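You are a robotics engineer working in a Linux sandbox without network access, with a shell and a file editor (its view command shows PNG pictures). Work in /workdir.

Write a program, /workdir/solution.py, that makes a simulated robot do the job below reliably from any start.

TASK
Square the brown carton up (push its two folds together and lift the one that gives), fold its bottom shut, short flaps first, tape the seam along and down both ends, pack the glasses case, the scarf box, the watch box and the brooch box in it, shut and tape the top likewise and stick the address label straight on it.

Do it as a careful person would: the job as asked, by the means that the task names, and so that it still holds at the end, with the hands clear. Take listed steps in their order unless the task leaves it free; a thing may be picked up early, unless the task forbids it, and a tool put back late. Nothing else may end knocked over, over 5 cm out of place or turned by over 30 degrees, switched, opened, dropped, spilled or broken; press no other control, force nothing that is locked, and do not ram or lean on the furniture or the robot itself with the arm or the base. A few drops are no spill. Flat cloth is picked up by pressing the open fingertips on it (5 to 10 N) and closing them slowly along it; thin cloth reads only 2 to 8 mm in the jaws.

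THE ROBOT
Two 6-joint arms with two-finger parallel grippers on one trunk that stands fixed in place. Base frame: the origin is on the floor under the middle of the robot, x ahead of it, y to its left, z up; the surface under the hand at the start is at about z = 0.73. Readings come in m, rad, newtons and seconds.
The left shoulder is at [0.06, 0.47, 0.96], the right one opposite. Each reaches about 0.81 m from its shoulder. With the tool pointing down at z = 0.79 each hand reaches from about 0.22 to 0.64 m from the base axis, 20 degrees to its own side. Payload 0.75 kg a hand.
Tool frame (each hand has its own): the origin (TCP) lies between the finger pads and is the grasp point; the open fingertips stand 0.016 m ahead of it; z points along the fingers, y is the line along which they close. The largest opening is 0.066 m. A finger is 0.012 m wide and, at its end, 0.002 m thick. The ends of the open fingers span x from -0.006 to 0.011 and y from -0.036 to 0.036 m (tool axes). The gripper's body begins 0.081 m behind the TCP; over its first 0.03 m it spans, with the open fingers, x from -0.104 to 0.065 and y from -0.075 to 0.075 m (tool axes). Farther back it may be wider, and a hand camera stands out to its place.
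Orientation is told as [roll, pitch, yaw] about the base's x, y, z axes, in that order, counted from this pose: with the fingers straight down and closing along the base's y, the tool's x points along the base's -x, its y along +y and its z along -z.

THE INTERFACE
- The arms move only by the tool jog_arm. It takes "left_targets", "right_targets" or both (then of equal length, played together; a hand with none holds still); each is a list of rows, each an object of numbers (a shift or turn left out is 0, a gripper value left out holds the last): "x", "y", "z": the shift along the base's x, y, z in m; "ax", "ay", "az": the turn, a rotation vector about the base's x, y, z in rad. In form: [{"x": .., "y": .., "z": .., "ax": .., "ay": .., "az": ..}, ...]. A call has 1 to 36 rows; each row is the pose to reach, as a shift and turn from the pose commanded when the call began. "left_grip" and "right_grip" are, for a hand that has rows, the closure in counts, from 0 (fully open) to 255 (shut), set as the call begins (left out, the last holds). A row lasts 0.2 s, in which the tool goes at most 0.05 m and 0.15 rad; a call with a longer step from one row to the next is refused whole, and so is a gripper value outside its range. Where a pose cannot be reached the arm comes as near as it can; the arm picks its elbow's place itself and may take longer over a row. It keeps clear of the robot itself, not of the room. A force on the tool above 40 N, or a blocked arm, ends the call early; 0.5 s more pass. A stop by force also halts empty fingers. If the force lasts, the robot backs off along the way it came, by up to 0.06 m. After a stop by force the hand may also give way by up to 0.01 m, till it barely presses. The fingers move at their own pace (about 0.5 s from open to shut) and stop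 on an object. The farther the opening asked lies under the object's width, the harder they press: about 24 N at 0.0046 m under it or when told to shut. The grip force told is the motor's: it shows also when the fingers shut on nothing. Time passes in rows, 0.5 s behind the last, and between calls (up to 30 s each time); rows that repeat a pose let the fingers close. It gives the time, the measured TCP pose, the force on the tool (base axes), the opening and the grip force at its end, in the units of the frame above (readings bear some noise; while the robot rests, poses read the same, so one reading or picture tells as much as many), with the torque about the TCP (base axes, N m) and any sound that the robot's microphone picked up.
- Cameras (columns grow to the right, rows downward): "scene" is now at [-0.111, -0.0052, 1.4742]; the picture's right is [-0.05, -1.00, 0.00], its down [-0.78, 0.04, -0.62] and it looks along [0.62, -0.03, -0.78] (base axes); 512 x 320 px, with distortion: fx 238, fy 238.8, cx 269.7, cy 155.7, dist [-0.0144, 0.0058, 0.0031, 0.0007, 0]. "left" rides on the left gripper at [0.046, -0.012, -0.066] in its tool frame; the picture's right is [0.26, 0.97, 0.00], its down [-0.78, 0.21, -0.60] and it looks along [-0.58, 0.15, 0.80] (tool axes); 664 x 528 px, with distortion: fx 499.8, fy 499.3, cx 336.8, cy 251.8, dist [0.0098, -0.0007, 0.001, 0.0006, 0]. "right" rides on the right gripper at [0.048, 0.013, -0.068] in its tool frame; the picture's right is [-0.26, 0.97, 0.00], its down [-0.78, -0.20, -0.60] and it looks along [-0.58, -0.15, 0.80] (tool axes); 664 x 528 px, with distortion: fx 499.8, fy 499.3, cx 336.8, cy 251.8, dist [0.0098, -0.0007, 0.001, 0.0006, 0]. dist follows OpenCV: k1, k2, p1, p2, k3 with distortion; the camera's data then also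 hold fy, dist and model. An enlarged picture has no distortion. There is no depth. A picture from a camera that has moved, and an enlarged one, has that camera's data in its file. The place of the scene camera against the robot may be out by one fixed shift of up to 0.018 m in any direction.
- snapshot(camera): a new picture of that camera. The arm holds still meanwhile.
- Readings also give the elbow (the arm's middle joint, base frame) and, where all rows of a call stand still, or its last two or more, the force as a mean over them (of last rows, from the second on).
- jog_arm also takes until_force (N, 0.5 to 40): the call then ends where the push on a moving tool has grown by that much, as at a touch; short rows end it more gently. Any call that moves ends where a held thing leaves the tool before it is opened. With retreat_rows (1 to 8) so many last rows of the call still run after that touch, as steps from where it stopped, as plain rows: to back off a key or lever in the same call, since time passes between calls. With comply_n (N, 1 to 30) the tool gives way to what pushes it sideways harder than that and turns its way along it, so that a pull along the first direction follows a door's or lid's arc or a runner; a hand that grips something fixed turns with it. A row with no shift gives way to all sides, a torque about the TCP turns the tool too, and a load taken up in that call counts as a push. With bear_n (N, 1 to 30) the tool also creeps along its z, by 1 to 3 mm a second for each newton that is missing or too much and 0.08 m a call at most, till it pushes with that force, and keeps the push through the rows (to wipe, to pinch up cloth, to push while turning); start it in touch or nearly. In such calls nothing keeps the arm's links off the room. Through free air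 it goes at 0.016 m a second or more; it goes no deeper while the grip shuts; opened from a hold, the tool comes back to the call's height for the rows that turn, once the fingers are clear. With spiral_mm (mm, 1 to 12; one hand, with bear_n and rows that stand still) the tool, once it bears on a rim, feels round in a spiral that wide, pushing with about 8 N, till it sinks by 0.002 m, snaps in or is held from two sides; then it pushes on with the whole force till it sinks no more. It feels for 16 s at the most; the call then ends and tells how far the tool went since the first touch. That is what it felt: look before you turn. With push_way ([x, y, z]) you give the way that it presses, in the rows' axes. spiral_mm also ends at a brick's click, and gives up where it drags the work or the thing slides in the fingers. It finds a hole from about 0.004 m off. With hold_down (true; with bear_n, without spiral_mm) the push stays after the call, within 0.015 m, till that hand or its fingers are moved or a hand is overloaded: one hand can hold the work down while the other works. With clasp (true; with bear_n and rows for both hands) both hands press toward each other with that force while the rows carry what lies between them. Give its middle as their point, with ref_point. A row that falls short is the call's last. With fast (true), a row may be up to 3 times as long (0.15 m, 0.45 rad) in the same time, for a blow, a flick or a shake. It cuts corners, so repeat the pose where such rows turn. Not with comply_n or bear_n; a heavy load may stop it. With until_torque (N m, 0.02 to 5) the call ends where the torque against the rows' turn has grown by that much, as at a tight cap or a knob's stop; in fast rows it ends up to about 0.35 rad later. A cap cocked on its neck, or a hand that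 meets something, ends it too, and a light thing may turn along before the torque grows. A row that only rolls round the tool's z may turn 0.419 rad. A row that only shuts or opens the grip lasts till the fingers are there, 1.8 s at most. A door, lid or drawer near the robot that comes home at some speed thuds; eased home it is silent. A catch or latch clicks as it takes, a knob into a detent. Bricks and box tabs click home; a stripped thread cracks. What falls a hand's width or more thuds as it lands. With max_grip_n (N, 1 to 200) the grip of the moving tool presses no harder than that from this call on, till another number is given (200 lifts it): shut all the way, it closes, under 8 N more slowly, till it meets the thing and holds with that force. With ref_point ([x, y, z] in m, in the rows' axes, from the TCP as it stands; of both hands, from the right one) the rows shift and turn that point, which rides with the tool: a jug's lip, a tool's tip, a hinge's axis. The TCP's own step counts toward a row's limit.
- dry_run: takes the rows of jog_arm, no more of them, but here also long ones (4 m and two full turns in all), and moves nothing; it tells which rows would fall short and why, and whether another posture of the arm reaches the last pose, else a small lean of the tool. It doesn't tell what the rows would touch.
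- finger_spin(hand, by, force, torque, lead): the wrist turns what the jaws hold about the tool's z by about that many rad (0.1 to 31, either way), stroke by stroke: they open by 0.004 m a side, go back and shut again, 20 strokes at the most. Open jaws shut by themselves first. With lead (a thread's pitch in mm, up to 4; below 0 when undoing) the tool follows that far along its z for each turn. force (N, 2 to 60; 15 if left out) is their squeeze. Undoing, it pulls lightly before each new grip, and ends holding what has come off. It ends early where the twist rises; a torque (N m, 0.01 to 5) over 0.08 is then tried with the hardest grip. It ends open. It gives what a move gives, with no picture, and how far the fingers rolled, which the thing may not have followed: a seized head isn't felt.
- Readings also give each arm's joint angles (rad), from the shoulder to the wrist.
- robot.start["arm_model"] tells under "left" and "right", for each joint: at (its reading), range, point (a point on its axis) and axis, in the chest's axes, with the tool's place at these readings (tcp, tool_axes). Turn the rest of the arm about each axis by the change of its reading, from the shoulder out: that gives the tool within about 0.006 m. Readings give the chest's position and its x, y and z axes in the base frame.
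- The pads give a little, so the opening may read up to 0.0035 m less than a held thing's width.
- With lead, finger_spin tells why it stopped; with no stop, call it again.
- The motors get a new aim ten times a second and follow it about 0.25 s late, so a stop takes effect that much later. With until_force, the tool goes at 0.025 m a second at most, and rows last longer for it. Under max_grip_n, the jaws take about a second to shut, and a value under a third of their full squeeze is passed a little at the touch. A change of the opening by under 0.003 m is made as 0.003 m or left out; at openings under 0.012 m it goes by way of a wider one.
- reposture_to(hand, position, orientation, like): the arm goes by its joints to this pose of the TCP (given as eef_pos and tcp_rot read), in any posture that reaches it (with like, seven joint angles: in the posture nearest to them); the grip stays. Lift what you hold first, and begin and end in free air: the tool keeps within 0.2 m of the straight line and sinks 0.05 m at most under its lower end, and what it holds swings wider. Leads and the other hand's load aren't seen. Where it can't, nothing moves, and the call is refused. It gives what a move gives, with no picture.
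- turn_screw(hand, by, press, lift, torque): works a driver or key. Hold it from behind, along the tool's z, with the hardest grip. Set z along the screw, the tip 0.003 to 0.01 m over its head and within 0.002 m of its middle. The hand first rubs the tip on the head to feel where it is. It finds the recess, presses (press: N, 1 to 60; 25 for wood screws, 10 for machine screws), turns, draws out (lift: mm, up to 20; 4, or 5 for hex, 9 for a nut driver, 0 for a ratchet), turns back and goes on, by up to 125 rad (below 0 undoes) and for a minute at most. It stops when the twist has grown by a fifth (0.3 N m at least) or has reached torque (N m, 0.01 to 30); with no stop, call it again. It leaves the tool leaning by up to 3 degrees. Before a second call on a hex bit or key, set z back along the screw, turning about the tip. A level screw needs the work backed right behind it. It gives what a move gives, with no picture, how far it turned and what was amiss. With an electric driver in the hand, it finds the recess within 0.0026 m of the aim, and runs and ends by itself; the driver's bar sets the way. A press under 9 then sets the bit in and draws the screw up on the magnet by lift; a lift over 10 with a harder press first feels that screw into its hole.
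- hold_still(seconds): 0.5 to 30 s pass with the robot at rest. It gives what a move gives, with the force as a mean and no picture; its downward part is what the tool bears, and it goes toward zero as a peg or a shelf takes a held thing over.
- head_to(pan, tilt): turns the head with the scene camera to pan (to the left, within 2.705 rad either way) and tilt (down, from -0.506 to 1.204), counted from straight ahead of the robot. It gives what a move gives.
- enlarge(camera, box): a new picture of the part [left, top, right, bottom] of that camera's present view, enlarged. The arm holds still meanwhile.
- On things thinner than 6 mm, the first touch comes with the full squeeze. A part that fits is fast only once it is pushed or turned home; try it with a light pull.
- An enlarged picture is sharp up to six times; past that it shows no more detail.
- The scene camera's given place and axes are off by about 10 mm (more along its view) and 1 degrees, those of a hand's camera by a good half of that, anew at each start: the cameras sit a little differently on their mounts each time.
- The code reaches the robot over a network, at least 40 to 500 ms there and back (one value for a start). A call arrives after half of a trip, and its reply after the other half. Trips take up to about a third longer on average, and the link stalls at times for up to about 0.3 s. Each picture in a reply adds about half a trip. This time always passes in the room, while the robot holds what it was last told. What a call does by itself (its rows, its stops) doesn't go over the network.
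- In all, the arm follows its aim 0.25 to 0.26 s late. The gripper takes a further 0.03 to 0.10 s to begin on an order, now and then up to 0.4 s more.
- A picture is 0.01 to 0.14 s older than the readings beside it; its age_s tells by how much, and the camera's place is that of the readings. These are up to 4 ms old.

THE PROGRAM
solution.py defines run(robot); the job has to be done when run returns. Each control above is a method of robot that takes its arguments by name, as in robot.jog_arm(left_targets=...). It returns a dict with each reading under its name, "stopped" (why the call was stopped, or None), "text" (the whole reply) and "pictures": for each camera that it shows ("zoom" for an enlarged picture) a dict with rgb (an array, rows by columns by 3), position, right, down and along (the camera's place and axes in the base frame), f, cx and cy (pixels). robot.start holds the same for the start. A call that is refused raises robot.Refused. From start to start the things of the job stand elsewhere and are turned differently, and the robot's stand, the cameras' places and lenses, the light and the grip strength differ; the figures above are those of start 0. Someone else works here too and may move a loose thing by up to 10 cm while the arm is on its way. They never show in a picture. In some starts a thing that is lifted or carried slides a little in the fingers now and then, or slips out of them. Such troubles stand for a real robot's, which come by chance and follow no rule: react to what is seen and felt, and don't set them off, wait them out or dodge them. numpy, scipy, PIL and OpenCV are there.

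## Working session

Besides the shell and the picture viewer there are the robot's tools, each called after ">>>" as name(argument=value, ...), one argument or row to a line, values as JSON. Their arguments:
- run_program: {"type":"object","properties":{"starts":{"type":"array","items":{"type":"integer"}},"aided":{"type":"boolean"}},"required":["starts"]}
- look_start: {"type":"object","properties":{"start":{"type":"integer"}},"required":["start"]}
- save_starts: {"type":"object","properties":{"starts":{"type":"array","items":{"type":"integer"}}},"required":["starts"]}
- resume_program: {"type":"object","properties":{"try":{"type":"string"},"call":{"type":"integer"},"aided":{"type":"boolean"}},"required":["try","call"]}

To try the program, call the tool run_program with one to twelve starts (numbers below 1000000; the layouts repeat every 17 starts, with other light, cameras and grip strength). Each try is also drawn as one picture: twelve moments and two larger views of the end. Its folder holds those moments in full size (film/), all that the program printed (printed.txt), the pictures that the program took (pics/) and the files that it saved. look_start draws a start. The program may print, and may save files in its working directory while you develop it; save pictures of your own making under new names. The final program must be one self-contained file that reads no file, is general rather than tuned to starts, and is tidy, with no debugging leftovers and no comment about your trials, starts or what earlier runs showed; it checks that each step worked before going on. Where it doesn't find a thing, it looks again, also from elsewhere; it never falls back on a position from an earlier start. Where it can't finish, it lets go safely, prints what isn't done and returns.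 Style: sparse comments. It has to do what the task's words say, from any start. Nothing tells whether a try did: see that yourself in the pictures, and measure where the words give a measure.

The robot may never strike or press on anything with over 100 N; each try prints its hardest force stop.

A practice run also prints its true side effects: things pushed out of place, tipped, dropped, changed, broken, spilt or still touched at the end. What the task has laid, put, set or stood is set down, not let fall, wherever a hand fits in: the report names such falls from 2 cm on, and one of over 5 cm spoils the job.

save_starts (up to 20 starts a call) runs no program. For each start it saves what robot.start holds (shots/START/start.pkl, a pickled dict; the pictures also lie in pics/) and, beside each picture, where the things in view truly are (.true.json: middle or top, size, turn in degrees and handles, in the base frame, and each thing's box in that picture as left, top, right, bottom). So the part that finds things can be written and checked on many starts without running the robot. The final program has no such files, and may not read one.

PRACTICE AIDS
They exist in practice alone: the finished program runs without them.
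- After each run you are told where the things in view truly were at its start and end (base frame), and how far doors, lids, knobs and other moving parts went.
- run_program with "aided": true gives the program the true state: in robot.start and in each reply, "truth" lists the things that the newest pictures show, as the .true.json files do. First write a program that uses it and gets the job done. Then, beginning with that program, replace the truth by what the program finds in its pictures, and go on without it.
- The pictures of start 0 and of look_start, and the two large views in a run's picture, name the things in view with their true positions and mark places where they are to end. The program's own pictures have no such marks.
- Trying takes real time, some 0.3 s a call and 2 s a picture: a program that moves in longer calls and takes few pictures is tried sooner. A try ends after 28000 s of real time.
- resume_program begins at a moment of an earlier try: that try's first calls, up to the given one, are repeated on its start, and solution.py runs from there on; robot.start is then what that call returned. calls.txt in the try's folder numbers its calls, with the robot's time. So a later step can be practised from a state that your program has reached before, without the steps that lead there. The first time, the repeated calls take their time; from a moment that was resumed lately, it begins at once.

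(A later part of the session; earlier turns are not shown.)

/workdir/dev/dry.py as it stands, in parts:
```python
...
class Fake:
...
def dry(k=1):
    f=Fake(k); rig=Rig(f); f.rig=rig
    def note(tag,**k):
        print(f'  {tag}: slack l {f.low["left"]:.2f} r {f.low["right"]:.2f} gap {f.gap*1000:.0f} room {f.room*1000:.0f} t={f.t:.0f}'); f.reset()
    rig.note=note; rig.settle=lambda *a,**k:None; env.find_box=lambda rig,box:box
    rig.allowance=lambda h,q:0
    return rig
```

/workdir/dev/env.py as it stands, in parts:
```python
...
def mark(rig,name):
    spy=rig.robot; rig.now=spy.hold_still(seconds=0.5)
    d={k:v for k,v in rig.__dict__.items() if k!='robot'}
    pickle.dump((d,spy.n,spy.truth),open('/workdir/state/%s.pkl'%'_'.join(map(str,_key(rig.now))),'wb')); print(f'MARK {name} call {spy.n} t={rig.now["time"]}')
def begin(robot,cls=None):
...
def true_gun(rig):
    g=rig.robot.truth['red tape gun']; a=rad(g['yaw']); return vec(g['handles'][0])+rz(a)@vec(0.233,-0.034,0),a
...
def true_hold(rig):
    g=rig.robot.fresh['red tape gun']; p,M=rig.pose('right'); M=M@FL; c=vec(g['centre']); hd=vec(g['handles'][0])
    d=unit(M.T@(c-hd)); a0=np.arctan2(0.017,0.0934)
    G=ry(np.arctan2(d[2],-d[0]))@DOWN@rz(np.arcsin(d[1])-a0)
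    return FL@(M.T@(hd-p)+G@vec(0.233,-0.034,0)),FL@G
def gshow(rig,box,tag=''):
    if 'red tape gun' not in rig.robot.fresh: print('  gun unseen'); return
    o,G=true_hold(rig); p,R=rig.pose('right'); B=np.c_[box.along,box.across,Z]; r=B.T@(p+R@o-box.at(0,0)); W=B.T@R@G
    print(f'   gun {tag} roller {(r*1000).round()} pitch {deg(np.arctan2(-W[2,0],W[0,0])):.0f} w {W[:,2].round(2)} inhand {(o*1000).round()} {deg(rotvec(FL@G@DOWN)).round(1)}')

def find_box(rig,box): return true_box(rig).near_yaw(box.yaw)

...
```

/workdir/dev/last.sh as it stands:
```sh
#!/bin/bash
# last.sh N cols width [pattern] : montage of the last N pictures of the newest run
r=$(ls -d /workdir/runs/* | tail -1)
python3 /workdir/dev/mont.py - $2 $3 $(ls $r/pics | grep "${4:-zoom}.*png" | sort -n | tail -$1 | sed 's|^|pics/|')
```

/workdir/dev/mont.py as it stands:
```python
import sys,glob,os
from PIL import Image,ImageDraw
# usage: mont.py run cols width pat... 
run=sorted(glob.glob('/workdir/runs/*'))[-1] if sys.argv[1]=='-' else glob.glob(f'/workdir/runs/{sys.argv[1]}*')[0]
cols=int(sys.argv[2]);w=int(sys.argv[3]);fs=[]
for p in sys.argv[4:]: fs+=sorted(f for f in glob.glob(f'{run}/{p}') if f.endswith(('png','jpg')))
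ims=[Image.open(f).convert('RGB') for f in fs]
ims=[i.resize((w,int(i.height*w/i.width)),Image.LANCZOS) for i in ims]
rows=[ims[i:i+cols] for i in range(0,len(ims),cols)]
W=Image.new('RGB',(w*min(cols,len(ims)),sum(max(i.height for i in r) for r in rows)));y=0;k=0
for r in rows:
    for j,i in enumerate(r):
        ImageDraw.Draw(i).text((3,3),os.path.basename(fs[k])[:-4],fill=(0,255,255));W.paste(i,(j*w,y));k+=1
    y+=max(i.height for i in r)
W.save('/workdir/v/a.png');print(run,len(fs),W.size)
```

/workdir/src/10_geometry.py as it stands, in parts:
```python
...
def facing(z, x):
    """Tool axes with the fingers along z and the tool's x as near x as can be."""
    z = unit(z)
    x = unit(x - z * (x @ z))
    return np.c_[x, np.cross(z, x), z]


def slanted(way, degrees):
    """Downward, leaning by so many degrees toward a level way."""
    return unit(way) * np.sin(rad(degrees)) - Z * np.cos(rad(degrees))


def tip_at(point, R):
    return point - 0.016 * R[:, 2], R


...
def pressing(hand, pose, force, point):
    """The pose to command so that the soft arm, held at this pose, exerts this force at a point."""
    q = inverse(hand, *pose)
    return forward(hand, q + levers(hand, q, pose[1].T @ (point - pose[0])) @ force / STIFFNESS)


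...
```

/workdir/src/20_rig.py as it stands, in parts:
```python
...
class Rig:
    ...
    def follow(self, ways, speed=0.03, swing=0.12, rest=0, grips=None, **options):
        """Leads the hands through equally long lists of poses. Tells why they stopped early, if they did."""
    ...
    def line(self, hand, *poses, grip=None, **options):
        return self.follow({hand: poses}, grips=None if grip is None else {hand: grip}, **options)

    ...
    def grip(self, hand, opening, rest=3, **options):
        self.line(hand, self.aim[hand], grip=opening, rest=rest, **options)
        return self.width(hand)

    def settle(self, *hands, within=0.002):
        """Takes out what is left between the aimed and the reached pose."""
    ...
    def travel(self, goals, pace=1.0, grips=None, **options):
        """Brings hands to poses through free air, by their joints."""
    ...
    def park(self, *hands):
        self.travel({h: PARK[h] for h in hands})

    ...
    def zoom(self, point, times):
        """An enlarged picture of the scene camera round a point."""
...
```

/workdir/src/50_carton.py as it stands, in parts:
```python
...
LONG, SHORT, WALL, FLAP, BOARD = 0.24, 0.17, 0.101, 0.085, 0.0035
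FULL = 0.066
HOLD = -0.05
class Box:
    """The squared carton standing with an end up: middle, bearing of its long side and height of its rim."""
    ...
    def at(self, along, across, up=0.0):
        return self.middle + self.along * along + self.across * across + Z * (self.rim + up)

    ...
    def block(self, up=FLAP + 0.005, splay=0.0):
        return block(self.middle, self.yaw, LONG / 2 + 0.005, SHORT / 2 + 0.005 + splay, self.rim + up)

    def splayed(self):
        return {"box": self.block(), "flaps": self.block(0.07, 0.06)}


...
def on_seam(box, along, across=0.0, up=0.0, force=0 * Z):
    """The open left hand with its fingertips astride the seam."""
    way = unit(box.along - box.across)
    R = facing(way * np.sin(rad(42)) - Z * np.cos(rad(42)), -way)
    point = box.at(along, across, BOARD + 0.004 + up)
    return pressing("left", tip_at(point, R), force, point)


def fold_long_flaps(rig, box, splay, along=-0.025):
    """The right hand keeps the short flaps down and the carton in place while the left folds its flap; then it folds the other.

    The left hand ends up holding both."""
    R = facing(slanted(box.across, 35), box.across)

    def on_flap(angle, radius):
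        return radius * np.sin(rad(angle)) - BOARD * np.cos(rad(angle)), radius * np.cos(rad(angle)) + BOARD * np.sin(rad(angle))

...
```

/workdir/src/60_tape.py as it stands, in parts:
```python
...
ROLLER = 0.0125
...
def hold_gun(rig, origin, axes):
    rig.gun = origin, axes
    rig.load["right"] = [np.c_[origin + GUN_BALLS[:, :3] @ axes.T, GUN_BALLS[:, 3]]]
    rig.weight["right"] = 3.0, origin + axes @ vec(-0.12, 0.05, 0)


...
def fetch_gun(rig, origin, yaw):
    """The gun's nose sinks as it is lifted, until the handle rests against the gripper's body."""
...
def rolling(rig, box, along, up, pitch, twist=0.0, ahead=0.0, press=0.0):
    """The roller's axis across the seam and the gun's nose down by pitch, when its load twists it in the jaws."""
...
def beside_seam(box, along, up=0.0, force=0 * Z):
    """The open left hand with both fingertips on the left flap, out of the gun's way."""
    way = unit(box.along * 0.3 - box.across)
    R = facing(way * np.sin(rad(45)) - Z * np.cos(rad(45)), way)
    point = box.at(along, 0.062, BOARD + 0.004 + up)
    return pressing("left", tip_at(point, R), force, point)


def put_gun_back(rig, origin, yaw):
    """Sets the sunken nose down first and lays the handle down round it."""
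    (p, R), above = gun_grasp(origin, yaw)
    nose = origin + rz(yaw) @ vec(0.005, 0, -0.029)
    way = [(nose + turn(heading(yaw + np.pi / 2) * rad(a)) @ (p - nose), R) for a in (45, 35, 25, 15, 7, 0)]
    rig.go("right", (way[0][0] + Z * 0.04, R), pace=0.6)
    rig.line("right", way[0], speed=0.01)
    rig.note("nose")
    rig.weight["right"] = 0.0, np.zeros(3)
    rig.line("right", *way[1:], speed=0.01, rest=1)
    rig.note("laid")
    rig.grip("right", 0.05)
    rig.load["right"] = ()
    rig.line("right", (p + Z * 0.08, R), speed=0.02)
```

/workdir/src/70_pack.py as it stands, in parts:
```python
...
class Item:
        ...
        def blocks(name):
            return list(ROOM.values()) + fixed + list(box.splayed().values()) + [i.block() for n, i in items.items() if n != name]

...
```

>>> resume_program(
  try="053_start1",
  call=360,
  aided=true,
)

```text
start 1: the program ran to its end; ended at 904 s after 50 calls; force stops 0; side effects: carton back top is still touched; picture: runs/058_start1/film.png
truly, at the start (base frame, m): brown carton middle [0.437, -0.145, 0.732], turned -90.0 degrees; glasses case middle [0.403, 0.105, 0.748], turned -89.0 degrees; brown carton inside top [0.392, -0.145, 0.818], turned -90.0 degrees; scarf box middle [0.487, 0.105, 0.745], turned -92.0 degrees; watch box middle [0.303, 0.233, 0.75], turned -132.0 degrees; brooch box middle [0.282, 0.145, 0.744], turned -100.0 degrees; address label middle [0.6, 0.115, 0.805], turned -90.0 degrees; brown carton back bottom flap middle [0.343, -0.315, 0.742], turned to 0.0 degrees (shut 90.0, open 0.0); brown carton back wall middle [0.437, -0.315, 0.742], turned to 178.0 degrees (shut 90.0, open 0.0); brown carton front bottom flap middle [0.343, -0.145, 0.732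], turned to 0.0 degrees (shut 90.0, open 0.0); brown carton left bottom flap middle [0.347, -0.11, 0.739], turned to 0.0 degrees (shut 90.0, open 0.0); brown carton left wall middle [0.437, -0.11, 0.739], turned to 2.0 degrees (shut 90.0, open 0.0); brown carton back top flap middle [0.531, -0.315, 0.742], turned to 0.0 degrees (shut 90.0, open 0.0); brown carton front top flap middle [0.531, -0.145, 0.732], turned to 0.0 degrees (shut 90.0, open 0.0); brown carton left top flap middle [0.527, -0.11, 0.739], turned to 0.0 degrees (shut 90.0, open 0.0); red tape gun middle [0.451, -0.566, 0.759], turned 10.0 degrees
truly, at the end (base frame, m): brown carton middle [0.355, -0.271, 0.782], turned 160.0 degrees; scarf box middle [0.332, -0.213, 0.752], turned 159.0 degrees; watch box middle [0.447, -0.256, 0.757], turned -19.0 degrees; address label middle [0.6, 0.115, 0.805], turned -90.0 degrees; brown carton back top flap middle [0.406, -0.151, 0.833], turned to 90.3 degrees (shut 90.0, open 0.0); brown carton right top flap middle [0.313, -0.165, 0.829], turned to 90.0 degrees (shut 90.0, open 0.0); brown carton front top flap middle [0.365, -0.242, 0.863], turned to 46.0 degrees (shut 90.0, open 0.0); brown carton back wall middle [0.42, -0.11, 0.782], turned to 87.9 degrees (shut 90.0, open 0.0); brown carton right wall middle [0.273, -0.149, 0.782], turned to 92.1 degrees (shut 90.0, open 0.0); brown carton left top flap middle [0.462, -0.216, 0.829], turned to 90.0 degrees (shut 90.0, open 0.0); brown carton left bottom flap middle [0.462, -0.216, 0.735], turned to 89.7 degrees (shut 90.0, open 0.0); red tape gun middle [0.457, -0.57, 0.759], turned 10.0 degrees; label feeder middle [0.626, 0.115, 0.767], turned -90.0 degrees
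truly, parts that move: brown carton back bottom flap turns from 90 (shut) to 0 (open) degrees: 0 at the start, 0 to 90.2 on the way, 90 at the end; brown carton back wall turns from 90 (shut) to 0 (open) degrees: 178 at the start, 87.9 to 178 on the way, 87.9 at the end; brown carton front bottom flap turns from 90 (shut) to 0 (open) degrees: 0 at the start, 0 to 90.1 on the way, 90 at the end; brown carton left bottom flap turns from 90 (shut) to 0 (open) degrees: 0 at the start, 0 to 89.9 on the way, 89.7 at the end; brown carton left wall turns from 90 (shut) to 0 (open) degrees: 2 at the start, 2 to 92.1 on the way, 92.1 at the end; brown carton back top flap turns from 90 (shut) to 0 (open) degrees: 0 at the start, -39 to 90.3 on the way, 90.3 at the end; brown carton front top flap turns from 90 (shut) to 0 (open) degrees: 0 at the start, -47.2 to 84.3 on the way, 46 at the end; brown carton left top flap turns from 90 (shut) to 0 (open) degrees: 0 at the start, -1.3 to 126.1 on the way, 90 at the end
5 -0.25  0.978] e=[ 1 -4 -1] er=[-0 -0 -0] F=[-10 -4 -2] w=0.0
MARK top shorts call 384 t=856.7
wedged: c=[ 0.406 -0.149  0.782] long=[ 0.92 -0.39 -0.  ] up=[ 0. -0.  1.] wall 92 B 90 90 90 90 T 102 102 ? -39
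[389] l p=[0.446 0.046 0.902] e=[ 1 1 -2] er=[ 0 -0 0] F=[0 0 1] w=0.066
[389] r p=[ 0.425 -0.105 0.825] e=[ 1 -2 0] er=[ 0 -0 -0] F=[-5 -5 3] w=0.0658
left half: c=[ 0.405 -0.147  0.782] long=[ 0.93 -0.38 -0.  ] up=[ 0. -0.  1.] wall 92 B 90 90 90 90 T 102 100 ? 45
[391] l p=[ 0.399 -0.081 0.906] e=[11 8 -1] er=[ 1 -1 0] F=[-3 9 2] w=0.0658
[391] r p=[ 0.425 -0.101 0.826] e=[ 3 -2 -0] er=[-0 0 -1] F=[-3 -3 1] w=0.0656
wedge out: c=[ 0.388 -0.19   0.782] long=[ 0.93 -0.37  0.  ] up=[-0. -0.  1.] wall 92 B 90 ? 90 90 T 89 83 -47 37
[393] l p=[ 0.392 -0.099 0.888] e=[6 0 8] er=[-1 -1 1] F=[-4 7 5] w=0.0659
[393] r p=[ 0.398 -0.177 0.873] e=[2 1 0] er=[ 0 0 -0] F=[ 4 2 -2] w=0.066
left flat: c=[ 0.388 -0.191  0.782] long=[ 0.93 -0.37  0.  ] up=[-0. -0.  1.] wall 92 B 90 90 ? 90 T 90 89 -47 85
[395] l p=[ 0.393 -0.098 0.852] e=[10 -8 25] er=[-4 -0 2] F=[ 2 -4 14] w=0.066
[395] r p=[ 0.365 -0.261 0.963] e=[1 1 1] er=[ 0 0 -0] F=[ 3 1 -1] w=0.066
half: c=[ 0.39  -0.188  0.782] long=[ 0.93 -0.37 -0.  ] up=[0. 0. 1.] wall 92 B ? 90 90 90 T 90 90 32 90
[400] l p=[ 0.395 -0.095 0.849] e=[12 -5 22] er=[-3 -0 2] F=[ 2 1 15] w=0.0658
[400] r p=[ 0.344 -0.236 0.905] e=[ 2 -1 2] er=[ 0 -0 -0] F=[-3 -3 3] w=0.066
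folded: c=[ 0.39  -0.188  0.782] long=[ 0.93 -0.37 -0.  ] up=[0. 0. 1.] wall 92 B ? 90 90 90 T 90 90 73 90
[402] l p=[ 0.395 -0.095 0.849] e=[12 -5 22] er=[-3 -0 2] F=[ 3 -2 14] w=0.0659
[402] r p=[ 0.344 -0.232 0.857] e=[ 5 6 10] er=[ 1 -0 -1] F=[ 2 3 11] w=0.066
over: c=[ 0.389 -0.19   0.782] long=[ 0.93 -0.36  0.  ] up=[0. 0. 1.] wall 92 B ? 90 90 90 T 90 90 78 83
[405] l p=[ 0.364 -0.149 0.86 ] e=[30 14 0] er=[ 0 -0 3] F=[ 6 -0 4] w=0.0653
[405] r p=[ 0.343 -0.235 0.855] e=[4 3 7] er=[ 1 -0 -1] F=[ 1 0 11] w=0.066
astride: c=[ 0.387 -0.191  0.782] long=[ 0.93 -0.36 -0.  ] up=[0. 0. 1.] wall 92 B ? 90 90 90 T 90 90 84 90
[407] l p=[ 0.36 -0.147 0.85 ] e=[27 1 29] er=[-3 -2 2] F=[ 4 1 15] w=0.0659
[407] r p=[ 0.342 -0.236 0.851] e=[2 2 4] er=[ 1 -0 -1] F=[2 2 6] w=0.066
held: c=[ 0.387 -0.191  0.782] long=[ 0.93 -0.36 -0.  ] up=[0. 0. 1.] wall 92 B ? 90 90 90 T 90 90 46 90
[409] l p=[ 0.36 -0.147 0.85 ] e=[26 1 29] er=[-3 -2 2] F=[ 2 3 17] w=0.0659
[409] r p=[ 0.319 -0.303 0.929] e=[ 1 -1 -0] er=[ 0 0 -0] F=[ 3 1 -2] w=0.066
MARK top held call 410 t=903.8
```

```bash
cd /workdir && head -14 runs/058_start1/printed.txt | cut -c1-200; dev/last.sh 12 4 400; ls runs/058_start1/pics | wc -l
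```

```text
resumed, mismatch 0.3
pinched: c=[ 0.433 -0.19   0.783] long=[ 0.99 -0.16 -0.  ] up=[0. 0. 1.] wall 92 B ? 90 90 90 T -1 -1 -47 -39
swung: c=[ 0.403 -0.165  0.783] long=[ 0.94 -0.35 -0.01] up=[ 0.01 -0.    1.  ] wall 92 B ? 90 90 90 T -1 -1 -47 -39
[ 0.403 -0.165  0.   ] -20.450786471939207
bent: c=[ 0.404 -0.169  0.782] long=[ 0.94 -0.33  0.  ] up=[-0. -0.  1.] wall 92 B 90 90 90 90 T 125 129 -47 ?
[380] l p=[ 0.305 -0.158 0.819] e=[11 -3 14] er=[-2 -1 1] F=[ 4 -4 11] w=0.0
[380] r p=[ 0.475 -0.223 0.821] e=[-4 8 3] er=[1 0 0] F=[-7 -0 4] w=0.0
shorts: c=[ 0.4   -0.166  0.782] long=[ 0.94 -0.35  0.  ] up=[-0. -0.  1.] wall 92 B 90 90 ? ? T 76 78 -47 -39
[383] l p=[ 0.241 -0.13  0.977] e=[-1 -0 0] er=[ 0 -0 -0] F=[ 3 -7 -1] w=0.0
[383] r p=[ 0.545 -0.25  0.978] e=[ 1 -4 -1] er=[-0 -0 -0] F=[-10 -4 -2] w=0.0
MARK top shorts call 384 t=856.7
wedged: c=[ 0.406 -0.149  0.782] long=[ 0.92 -0.39 -0.  ] up=[ 0. -0.  1.] wall 92 B 90 90 90 90 T 102 102 ? -39
[389] l p=[0.446 0.046 0.902] e=[ 1 1 -2] er=[ 0 -0 0] F=[0 0 1] w=0.066
[389] r p=[ 0.425 -0.105 0.825] e=[ 1 -2 0] er=[ 0 -0 -0] F=[-5 -5 3] w=0.0658
/workdir/runs/058_start1 12 (1600, 750)
36
```

View /workdir/v/a.png

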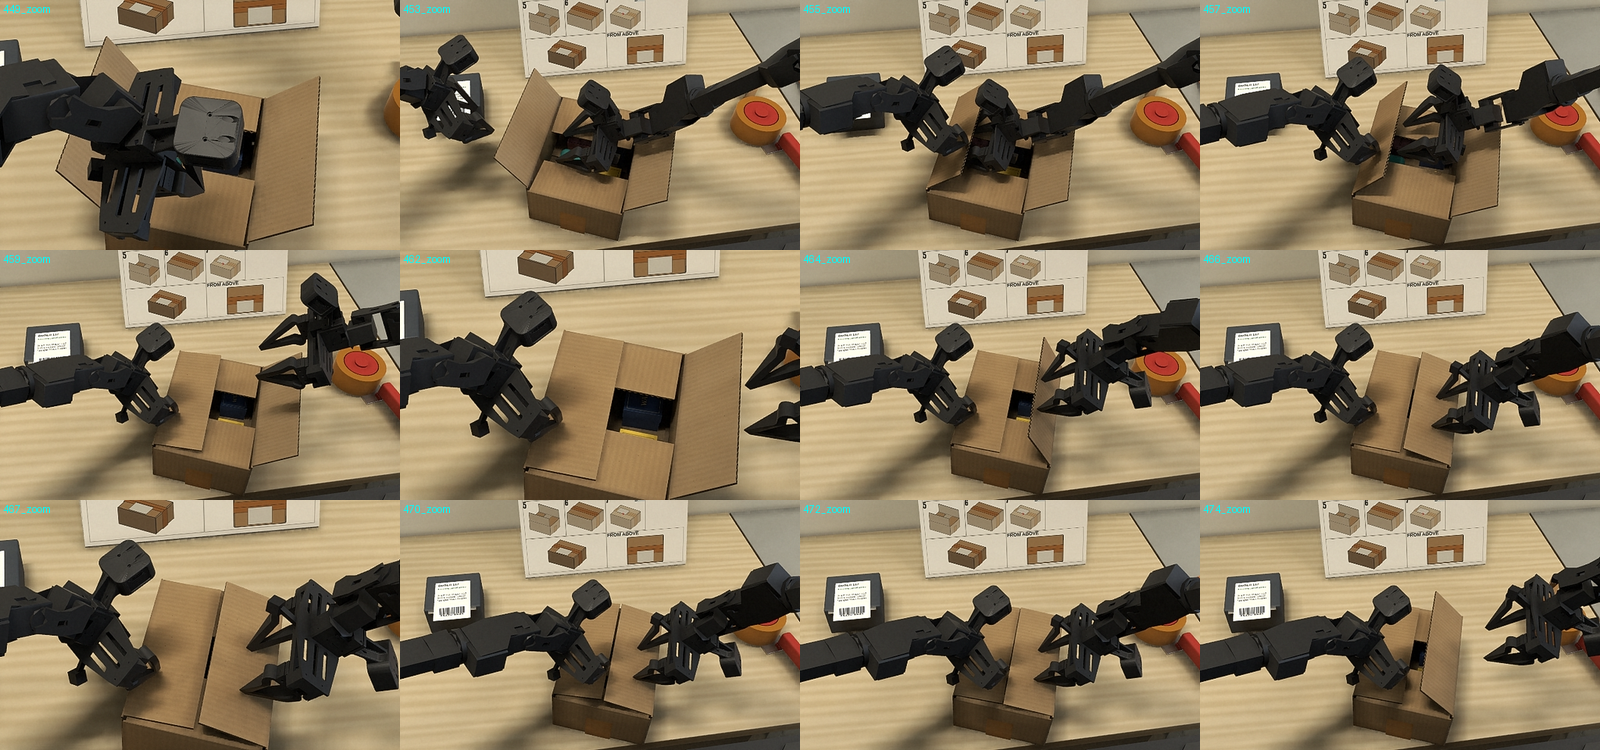

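```bash
cd /workdir && python3 - <<'E'
s=open('src/50_carton.py').read()
a=s.index('def fold_long_flaps(')
s=s[:a]+'''def fold_long_flaps(rig, box, packed, along=-0.025):
    """Each hand folds a flap; the left one ends up holding both."""
    R = facing(slanted(box.across, 35), box.across)

    def on_flap(angle, radius):
        return radius * np.sin(rad(angle)) - BOARD * np.cos(rad(angle)), radius * np.cos(rad(angle)) + BOARD * np.sin(rad(angle))

    def right(inward, up, push=1.5, press=0.0, along=along):
        point = box.at(along, inward - SHORT / 2 - 0.008, up + 0.003)
        return pressing("right", tip_at(point, R), box.across * push - Z * press, point)

    def left(inward, up, push=2.0, press=0.0):
        return on_seam(box, along, SHORT / 2 + 0.031 - inward, up - BOARD, -box.across * push - Z * press)

    def wedge(back, up, push=0.0):
        point = box.at(0, SHORT / 2 - 0.004 - back, up)
        return pressing("right", tip_at(point, facing(slanted(box.across, 56), -box.across)), box.across * push, point)

    outside = (-0.085 if packed else -0.03, 0.055, 0)
    arc = [on_flap(a, 0.07) for a in (-45, -30, -15, 0, 15, 30, 44)[0 if packed else 2:]]
    rig.travel({"left": left(*outside), "right": wedge(0.05, 0.11) if packed else right(*outside)}, grips=dict.fromkeys(HANDS, FULL))
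    if packed:
        # The contents keep the short flaps from being bent enough to stay flat, so the right hand holds them down.
        rig.line("right", wedge(0.012, 0.04), speed=0.02)
        rig.settle(*HANDS)
        rig.line("right", wedge(0.008, 0), wedge(0.002, -0.018), speed=0.01, rest=1)
        rig.note("wedged")
        rig.follow({"left": [left(*s) for s in arc], "right": [wedge(0.002, -0.018, 2 * (i > 0)) for i in range(len(arc))]}, speed=0.012)
        rig.grip("right", 0.02, rest=15)
        rig.note("left half")
        rig.follow({"left": [left(*on_flap(a, 0.07), 1, 2) for a in (52, 60, 68)],
                    "right": [wedge(0.015, -0.01), wedge(0.04, 0.005), wedge(0.075, 0.028)]}, speed=0.012)
        rig.note("wedge out")
        rig.follow({"left": [left(*on_flap(a, 0.07), 0, f) for a, f in ((76, 3), (85, 5), (90, 8))],
                    "right": [wedge(0.11, 0.06), wedge(0.14, 0.09), wedge(0.17, 0.12)]}, speed=0.012)
        rig.note("left flat")
        rig.go("right", right(*outside), grip=FULL)
        box = find_box(rig, box)
        rig.line("left", left(0.065, BOARD, 0, 8), speed=0.01)
        rig.line("right", *[right(*s) for s in arc], speed=0.012)
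    else:
        rig.settle(*HANDS)
        rig.follow({"left": [left(*s) for s in arc], "right": [right(*s) for s in arc]}, speed=0.012)
    rig.note("half")
    ends = ((60, 1, 2, 0.0), (75, 0.5, 4, 0.03), (90, 0, 9, 0.055))
    rig.follow({"left": [left(*on_flap(90 if packed else a, 0.065), f, 8 if packed else p) for a, f, p, _ in ends],
                "right": [right(*on_flap(a, 0.062), f, p, x) for a, f, p, x in ends]}, speed=0.012, rest=3)
    rig.note("folded")
    box = find_box(rig, box)
    rig.line("left", left(0.07, BOARD + 0.004, 0, 3), on_seam(box, HOLD + 0.015, 0.02, 0.005, -box.across - Z * 2),
             on_seam(box, HOLD, 0, 0.004, -box.across - Z * 2), speed=0.01, rest=1)
    rig.settle("left", within=0.006)
    rig.note("over")
    rig.line("left", on_seam(box, HOLD, force=-Z * 9), speed=0.01, rest=1)
    rig.note("astride")
    rig.line("right", right(0.06, 0.04, 0, 0, 0.055), right(-0.03, 0.08, 0, 0, 0.055))
    rig.note("held")
    return box
'''
open('src/50_carton.py','w').write(s)
E
cat > dev/step.py <<'E'
from env import *
def run(robot):
    rig=begin(robot); rig.verbose=1
    box=Box((.4,-.166),rad(-20.5),.833); rig.blocks.update(box.splayed())
    box=fold_long_flaps(rig,box,True)
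    mark(rig,'top held')
E
cat > dev/t5.py <<'E'
from dry import *
for pose,rim in (((.40,-.17,-22),.833),((.40,-.17,-22),.917)):
    print(pose); rig=dry(); rig.park(*HANDS); box=Box(pose[:2],rad(pose[2]),rim); rig.blocks.update(box.splayed() if rim<.9 else {'box':box.block()})
    try: fold_long_flaps(rig,box,rim<.9)
    except Failed as e: print(e)
E
cd dev; python3 t5.py
```

```text
(0.4, -0.17, -22)
  wedged: slack l 0.32 r 0.36 gap 105 room 135 t=11
  left half: slack l 0.29 r 0.42 gap 12 room 149 t=19
  wedge out: slack l 0.34 r 0.42 gap 6 room 138 t=22
  left flat: slack l 0.31 r 0.48 gap 30 room 124 t=25
  half: slack l 0.30 r 0.35 gap 77 room 94 t=37
  folded: slack l 0.30 r 0.35 gap 70 room 122 t=40
  over: slack l 0.30 r 9.00 gap 68 room 97 t=43
  astride: slack l 0.32 r 9.00 gap 70 room 86 t=45
  held: slack l 9.00 r 0.42 gap 65 room 86 t=47
(0.4, -0.17, -22)
  half: slack l 0.37 r 0.59 gap 71 room 135 t=11
  folded: slack l 0.38 r 0.57 gap 69 room 143 t=14
  over: slack l 0.34 r 9.00 gap 69 room 127 t=17
  astride: slack l 0.34 r 9.00 gap 70 room 128 t=19
  held: slack l 9.00 r 0.62 gap 62 room 130 t=21
```

>>> resume_program(
  try="058_start1",
  call=384,
  aided=true,
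)

```text
start 1: the program ran to its end; ended at 915 s after 31 calls; force stops 0; side effects: carton back top is still touched; carton front top is still touched; picture: runs/059_start1/film.png
truly, at the start (base frame, m): brown carton middle [0.437, -0.145, 0.732], turned -90.0 degrees; glasses case middle [0.403, 0.105, 0.748], turned -89.0 degrees; brown carton inside top [0.392, -0.145, 0.818], turned -90.0 degrees; scarf box middle [0.487, 0.105, 0.745], turned -92.0 degrees; watch box middle [0.303, 0.233, 0.75], turned -132.0 degrees; brooch box middle [0.282, 0.145, 0.744], turned -100.0 degrees; address label middle [0.6, 0.115, 0.805], turned -90.0 degrees; brown carton back bottom flap middle [0.343, -0.315, 0.742], turned to 0.0 degrees (shut 90.0, open 0.0); brown carton back wall middle [0.437, -0.315, 0.742], turned to 178.0 degrees (shut 90.0, open 0.0); brown carton front bottom flap middle [0.343, -0.145, 0.732], turned to 0.0 degrees (shut 90.0, open 0.0); brown carton left bottom flap middle [0.347, -0.11, 0.739], turned to 0.0 degrees (shut 90.0, open 0.0); brown carton left wall middle [0.437, -0.11, 0.739], turned to 2.0 degrees (shut 90.0, open 0.0); brown carton back top flap middle [0.531, -0.315, 0.742], turned to 0.0 degrees (shut 90.0, open 0.0); brown carton front top flap middle [0.531, -0.145, 0.732], turned to 0.0 degrees (shut 90.0, open 0.0); brown carton left top flap middle [0.527, -0.11, 0.739], turned to 0.0 degrees (shut 90.0, open 0.0); red tape gun middle [0.451, -0.566, 0.759], turned 10.0 degrees
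truly, at the end (base frame, m): brown carton middle [0.375, -0.242, 0.782], turned 163.0 degrees; address label middle [0.6, 0.115, 0.805], turned -90.0 degrees; brown carton right top flap middle [0.328, -0.139, 0.829], turned to 90.0 degrees (shut 90.0, open 0.0); brown carton back top flap middle [0.419, -0.12, 0.833], turned to 90.3 degrees (shut 90.0, open 0.0); brown carton front top flap middle [0.388, -0.201, 0.833], turned to 90.3 degrees (shut 90.0, open 0.0); brown carton right wall middle [0.287, -0.124, 0.782], turned to 92.1 degrees (shut 90.0, open 0.0); brown carton back wall middle [0.432, -0.078, 0.782], turned to 87.9 degrees (shut 90.0, open 0.0); brown carton left top flap middle [0.479, -0.182, 0.829], turned to 90.0 degrees (shut 90.0, open 0.0); brown carton left bottom flap middle [0.479, -0.182, 0.735], turned to 89.7 degrees (shut 90.0, open 0.0); brown carton left wall middle [0.52, -0.196, 0.782], turned to 92.1 degrees (shut 90.0, open 0.0); red tape gun middle [0.457, -0.57, 0.759], turned 10.0 degrees; label feeder middle [0.626, 0.115, 0.767], turned -90.0 degrees; leaflet middle [0.826, -0.26, 0.863], turned -90.0 degrees
truly, parts that move: brown carton back bottom flap turns from 90 (shut) to 0 (open) degrees: 0 at the start, 0 to 90.2 on the way, 90 at the end; brown carton back wall turns from 90 (shut) to 0 (open) degrees: 178 at the start, 87.9 to 178 on the way, 87.9 at the end; brown carton front bottom flap turns from 90 (shut) to 0 (open) degrees: 0 at the start, 0 to 90.1 on the way, 90 at the end; brown carton left bottom flap turns from 90 (shut) to 0 (open) degrees: 0 at the start, 0 to 89.9 on the way, 89.7 at the end; brown carton left wall turns from 90 (shut) to 0 (open) degrees: 2 at the start, 2 to 92.1 on the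 way, 92.1 at the end; brown carton back top flap turns from 90 (shut) to 0 (open) degrees: 0 at the start, -39 to 90.3 on the way, 90.3 at the end; brown carton front top flap turns from 90 (shut) to 0 (open) degrees: 0 at the start, -47.2 to 90.3 on the way, 90.3 at the end; brown carton left top flap turns from 90 (shut) to 0 (open) degrees: 0 at the start, -1.3 to 126.1 on the way, 90 at the end
resumed, mismatch 0.2
wedged: c=[ 0.401 -0.163  0.782] long=[ 0.93 -0.36 -0.  ] up=[ 0. -0.  1.] wall 92 B 90 90 90 90 T 102 101 ? -39
[391] l p=[0.442 0.041 0.905] e=[-0 0 1] er=[0 0 0] F=[-2 2 1] w=0.066
[391] r p=[ 0.425 -0.107 0.825] e=[ 2 -2 1] er=[-0 -0 -0] F=[-4 -4 5] w=0.0658
left half: c=[ 0.4   -0.166  0.782] long=[ 0.94 -0.34 -0.  ] up=[0. 0. 1.] wall 92 B 90 90 90 90 T 89 83 ? 36
[394] l p=[ 0.395 -0.086 0.906] e=[7 3 3] er=[ 0 -0 1] F=[-1 6 1] w=0.0658
[394] r p=[ 0.423 -0.101 0.829] e=[ 1 -0 2] er=[ 0 -0 0] F=[-2 -1 1] w=0.0198
wedge out: c=[ 0.399 -0.168  0.782] long=[ 0.94 -0.34  0.  ] up=[-0. -0.  1.] wall 92 B ? ? 90 90 T 89 86 -47 57
[396] l p=[ 0.389 -0.101 0.884] e=[ 5 -1 12] er=[-1 -0 1] F=[-1 4 6] w=0.0659
[396] r p=[ 0.398 -0.172 0.871] e=[0 1 1] er=[ 0 -0 0] F=[ 3 2 -3] w=0.0198
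left flat: c=[ 0.399 -0.168  0.782] long=[ 0.94 -0.34 -0.  ] up=[0. 0. 1.] wall 92 B ? 90 90 90 T 90 90 -47 90
[398] l p=[ 0.385 -0.104 0.85 ] e=[ 3 -9 24] er=[-3 -1 0] F=[-1 1 15] w=0.066
[398] r p=[ 0.365 -0.261 0.962] e=[1 0 0] er=[ 0 -0 0] F=[ 4 2 -0] w=0.0198
half: c=[ 0.4   -0.161  0.782] long=[ 0.95 -0.33 -0.  ] up=[0. 0. 1.] wall 92 B ? 90 90 90 T 90 90 34 90
[404] l p=[ 0.386 -0.096 0.851] e=[ 5 -4 24] er=[-2 -1 0] F=[ 4 -4 5] w=0.066
[404] r p=[ 0.357 -0.21  0.905] e=[ 1 -0 2] er=[ 0 0 -0] F=[-4 -2 3] w=0.0658
folded: c=[ 0.403 -0.16   0.782] long=[ 0.95 -0.31  0.  ] up=[-0. -0.  1.] wall 92 B ? ? 90 90 T 90 90 90 90
[406] l p=[ 0.387 -0.095 0.851] e=[ 6 -3 24] er=[-2 -1 1] F=[ 1 -1 4] w=0.066
[406] r p=[ 0.423 -0.216 0.848] e=[-6 14 8] er=[ 1 -0 2] F=[-13 -2 17] w=0.065
over: c=[ 0.403 -0.161  0.782] long=[ 0.95 -0.3  -0.  ] up=[0. 0. 1.] wall 92 B ? 90 90 ? T 90 90 90 88
[410] l p=[ 0.344 -0.137 0.852] e=[-0 -2 2] er=[-0 0 -0] F=[ 2 -0 5] w=0.066
[410] r p=[ 0.425 -0.216 0.848] e=[-4 14 8] er=[ 1 -1 2] F=[-10 -0 14] w=0.0654
astride: c=[ 0.403 -0.161  0.782] long=[ 0.95 -0.3  -0.  ] up=[0. 0. 1.] wall 92 B ? 90 90 ? T 90 90 90 90
[412] l p=[ 0.342 -0.137 0.85 ] e=[ -2 -14 27] er=[-4 -1 -1] F=[ 6 -10 15] w=0.066
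[412] r p=[ 0.425 -0.216 0.848] e=[-4 14 8] er=[ 1 -0 2] F=[-10 -2 14] w=0.0654
held: c=[ 0.403 -0.161  0.782] long=[ 0.95 -0.31 -0.  ] up=[0. 0. 1.] wall 92 B ? 90 90 90 T 90 90 90 90
[414] l p=[ 0.342 -0.136 0.849] e=[ -3 -13 27] er=[-3 -1 -1] F=[ 5 -8 15] w=0.066
[414] r p=[ 0.414 -0.302 0.929] e=[ 0 0 -0] er=[0 0 0] F=[ 4 1 -0] w=0.0658
MARK top held call 415 t=914.5
```

```bash
cd /workdir && python3 - <<'E'
s=open('src/50_carton.py').read()
s=s.replace('''        rig.grip("right", 0.02, rest=15)
''','''        rig.follow({"left": [left(*arc[-1], 3, 1.5)], "right": [wedge(0.002, -0.018, 3)]}, rest=12)
        rig.grip("right", 0.02)
''')
open('src/50_carton.py','w').write(s)
s=open('src/60_tape.py').read()
s=s.replace('''def put_gun_back''','''def tape_seam(rig, box):
    """Rolls up the far end, along the seam and down the near end, and cuts. The left hand holds the flaps until the tape does."""
    end, top = LONG / 2 + BOARD + ROLLER, BOARD + ROLLER

    def roll(*steps, speed=0.007, **options):
        rig.line("right", *[rolling(rig, box, *s) for s in steps], speed=speed, swing=0.06, **options)
        rig.note("roll", 3)
        gshow(rig, box)

    rig.go("right", rolling(rig, box, 0.16, 0.05, 90), pace=0.6)
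    measure_hold(rig)
    box = find_box(rig, box)
    box = Box(box.middle + box.across * 0.008, box.yaw, box.rim)
    roll((end + 0.025, 0.03, 90), (end + 0.025, -0.055, 90), speed=0.015)
    rig.settle("right")
    roll((end, -0.055, 90), (end, -0.055, 90, 2, -3.5), (end, -0.03, 90, 2, -3.5), (end, -0.005, 90, 2, -3), speed=0.005)
    roll((end, 0.008, 90, 2, -2), (end, top + 0.002, 90, 2, -1, -1), (end - 0.015, top + 0.002, 90, 2), (end - 0.025, top, 88, 2, -1, 4),
         speed=0.005)
    roll((0.03, top, 80, 2, -1, 4))
    rig.line("left", on_seam(box, HOLD), on_seam(box, HOLD - 0.01, 0.02, 0.03), on_seam(box, HOLD - 0.03, 0.1, 0.05), speed=0.02)
    rig.go("left", beside_seam(box, 0, 0.04))
    rig.settle("left")
    rig.line("left", beside_seam(box, 0), beside_seam(box, 0, force=-Z * 9), speed=0.01)
    roll((-0.03, top, 60, 2, -1, 4), (-0.1, top, 35, 2, -1, 4))
    roll((0.01 - end, top, 33, 3, -1, 3), (-end - 0.012, top, 30, 3), (-end - 0.012, -0.008, 30), (-end, -0.008, 30, -1, 4), speed=0.005)
    roll((-end, -0.05, 30, -1, 4, 1), speed=0.005)
    roll((-end, -0.05, 50, -2, 4, 1), speed=0.005)
    roll((-end - 0.04, -0.045, 50), (-end - 0.05, 0.06, 50), speed=0.015)
    rig.line("left", beside_seam(box, 0), beside_seam(box, 0, 0.05))


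def put_gun_back''')
open('src/60_tape.py','w').write(s)
E
cat >> dev/env.py <<'E'
def measure_hold(rig):
    rig.zoom(rig.pose('right')[0]-Z*0.08,2.2); hold_gun(rig,*true_hold(rig))
def find_gun(rig):
    rig.zoom(vec(.45,-.55,.76),3); return true_gun(rig)
E
cat > dev/step.py <<'E'
from env import *
def run(robot):
    rig=begin(robot); rig.verbose=0
    box=Box((.403,-.161),rad(-18),.833); rig.blocks.pop('flaps',0); rig.blocks['box']=box.block(.01)
    rig.park('right')
    gun=find_gun(rig); print(gun)
    fetch_gun(rig,*gun)
    tape_seam(rig,box)
    mark(rig,'top taped')
    put_gun_back(rig,*gun)
    rig.park(*HANDS); rig.zoom(vec(.4,-.16,.8),3.5)
    mark(rig,'gun back')
E
```

```text
(no output)
```

>>> resume_program(
  try="059_start1",
  call=415,
  aided=true,
)

```text
start 1: the program ran to its end; ended at 992 s after 28 calls; force stops 0; side effects: carton back top is still touched; tape gun is still touched; picture: runs/060_start1/film.png
truly, at the start (base frame, m): brown carton middle [0.437, -0.145, 0.732], turned -90.0 degrees; glasses case middle [0.403, 0.105, 0.748], turned -89.0 degrees; brown carton inside top [0.392, -0.145, 0.818], turned -90.0 degrees; scarf box middle [0.487, 0.105, 0.745], turned -92.0 degrees; watch box middle [0.303, 0.233, 0.75], turned -132.0 degrees; brooch box middle [0.282, 0.145, 0.744], turned -100.0 degrees; address label middle [0.6, 0.115, 0.805], turned -90.0 degrees; brown carton back bottom flap middle [0.343, -0.315, 0.742], turned to 0.0 degrees (shut 90.0, open 0.0); brown carton back wall middle [0.437, -0.315, 0.742], turned to 178.0 degrees (shut 90.0, open 0.0); brown carton front bottom flap middle [0.343, -0.145, 0.732], turned to 0.0 degrees (shut 90.0, open 0.0); brown carton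 left bottom flap middle [0.347, -0.11, 0.739], turned to 0.0 degrees (shut 90.0, open 0.0); brown carton left wall middle [0.437, -0.11, 0.739], turned to 2.0 degrees (shut 90.0, open 0.0); brown carton back top flap middle [0.531, -0.315, 0.742], turned to 0.0 degrees (shut 90.0, open 0.0); brown carton front top flap middle [0.531, -0.145, 0.732], turned to 0.0 degrees (shut 90.0, open 0.0); brown carton left top flap middle [0.527, -0.11, 0.739], turned to 0.0 degrees (shut 90.0, open 0.0); red tape gun middle [0.451, -0.566, 0.759], turned 10.0 degrees
truly, at the end (base frame, m): brown carton middle [0.374, -0.242, 0.782], turned 163.0 degrees; address label middle [0.6, 0.115, 0.805], turned -90.0 degrees; brown carton back top flap middle [0.419, -0.119, 0.834], turned to 89.4 degrees (shut 90.0, open 0.0); brown carton back wall middle [0.431, -0.078, 0.782], turned to 87.9 degrees (shut 90.0, open 0.0); red tape gun middle [0.352, -0.135, 0.997], turned -18.0 degrees; brown carton left top flap middle [0.478, -0.181, 0.829], turned to 89.7 degrees (shut 90.0, open 0.0); brown carton right top flap middle [0.327, -0.138, 0.829], turned to 89.7 degrees (shut 90.0, open 0.0); brown carton front top flap middle [0.387, -0.2, 0.834], turned to 89.2 degrees (shut 90.0, open 0.0); brown carton left bottom flap middle [0.478, -0.181, 0.735], turned to 89.7 degrees (shut 90.0, open 0.0); brown carton right wall middle [0.286, -0.124, 0.782], turned to 92.1 degrees (shut 90.0, open 0.0); label feeder middle [0.626, 0.115, 0.767], turned -90.0 degrees; phone bridge middle [0.517, 0.295, 0.747], turned -90.0 degrees; leaflet middle [0.826, -0.26, 0.863], turned -90.0 degrees
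truly, parts that move: brown carton back bottom flap turns from 90 (shut) to 0 (open) degrees: 0 at the start, 0 to 90.1 on the way, 90 at the end; brown carton back wall turns from 90 (shut) to 0 (open) degrees: 178 at the start, 87.9 to 178 on the way, 87.9 at the end; brown carton front bottom flap turns from 90 (shut) to 0 (open) degrees: 0 at the start, 0 to 0 on the way, 0 at the end; brown carton left bottom flap turns from 90 (shut) to 0 (open) degrees: 0 at the start, 0 to 89.8 on the way, 89.7 at the end; brown carton left wall turns from 90 (shut) to 0 (open) degrees: 2 at the start, 2 to 92.1 on the way, 92.1 at the end; brown carton back top flap turns from 90 (shut) to 0 (open) degrees: 0 at the start, -38.9 to 90.3 on the way, 89.4 at the end; brown carton front top flap turns from 90 (shut) to 0 (open) degrees: 0 at the start, -47.1 to 90.3 on the way, 89.2 at the end; brown carton left top flap turns from 90 (shut) to 0 (open) degrees: 0 at the start, 0 to 102.3 on the way, 89.7 at the end
resumed, mismatch 0.2
(array([ 0.603, -0.596,  0.759]), np.float64(0.17453292519943295))
roll: c=[ 0.403 -0.16   0.782] long=[ 0.95 -0.31  0.  ] up=[-0. -0.  1.] wall 92 B 90 90 ? 90 T 90 90 90 90
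   gun  roller [161.   3. -50.] pitch 90 w [-0.   -1.   -0.01] inhand [192.  29. -11.] [-0.   1.  -0.7]
   [434]>> heard: rip, snap, rip
roll: c=[ 0.403 -0.16   0.782] long=[ 0.95 -0.31  0.  ] up=[-0. -0.  1.] wall 92 B 90 90 ? 90 T 90 90 90 90
   gun  roller [136.   2.  -1.] pitch 90 w [ 0.   -1.   -0.01] inhand [191.  29. -10.] [-0.   1.3 -0.7]
roll: c=[ 0.403 -0.16   0.782] long=[ 0.95 -0.3   0.  ] up=[-0. -0.  1.] wall 92 B 90 90 ? 90 T 90 90 90 90
   gun  roller [99. -2. 15.] pitch 91 w [ 0.01 -1.    0.01] inhand [192.  29. -11.] [-0.   1.2 -0.6]
   [438]>> heard: snap, rip
roll: c=[ 0.403 -0.16   0.782] long=[ 0.95 -0.3   0.  ] up=[-0. -0.  1.] wall 92 B 90 90 ? 90 T 90 90 90 90
   gun  roller [16. -1. 15.] pitch 83 w [ 0.01 -1.    0.01] inhand [192.  31. -11.] [-0.   1.2 -0.2]
   [443]>> right hand out of reach, approached as far as the arm can: row 19 (row 19: joint 6 at its end (1 is at the shoulder); short by 0.008 m and 0.017 rad) | heard: snap, rip, rip, rip
FAILED out of reach
```

```bash
cd /workdir && dev/last.sh 16 4 400
```

```text
/workdir/runs/060_start1 7 (1600, 500)
```

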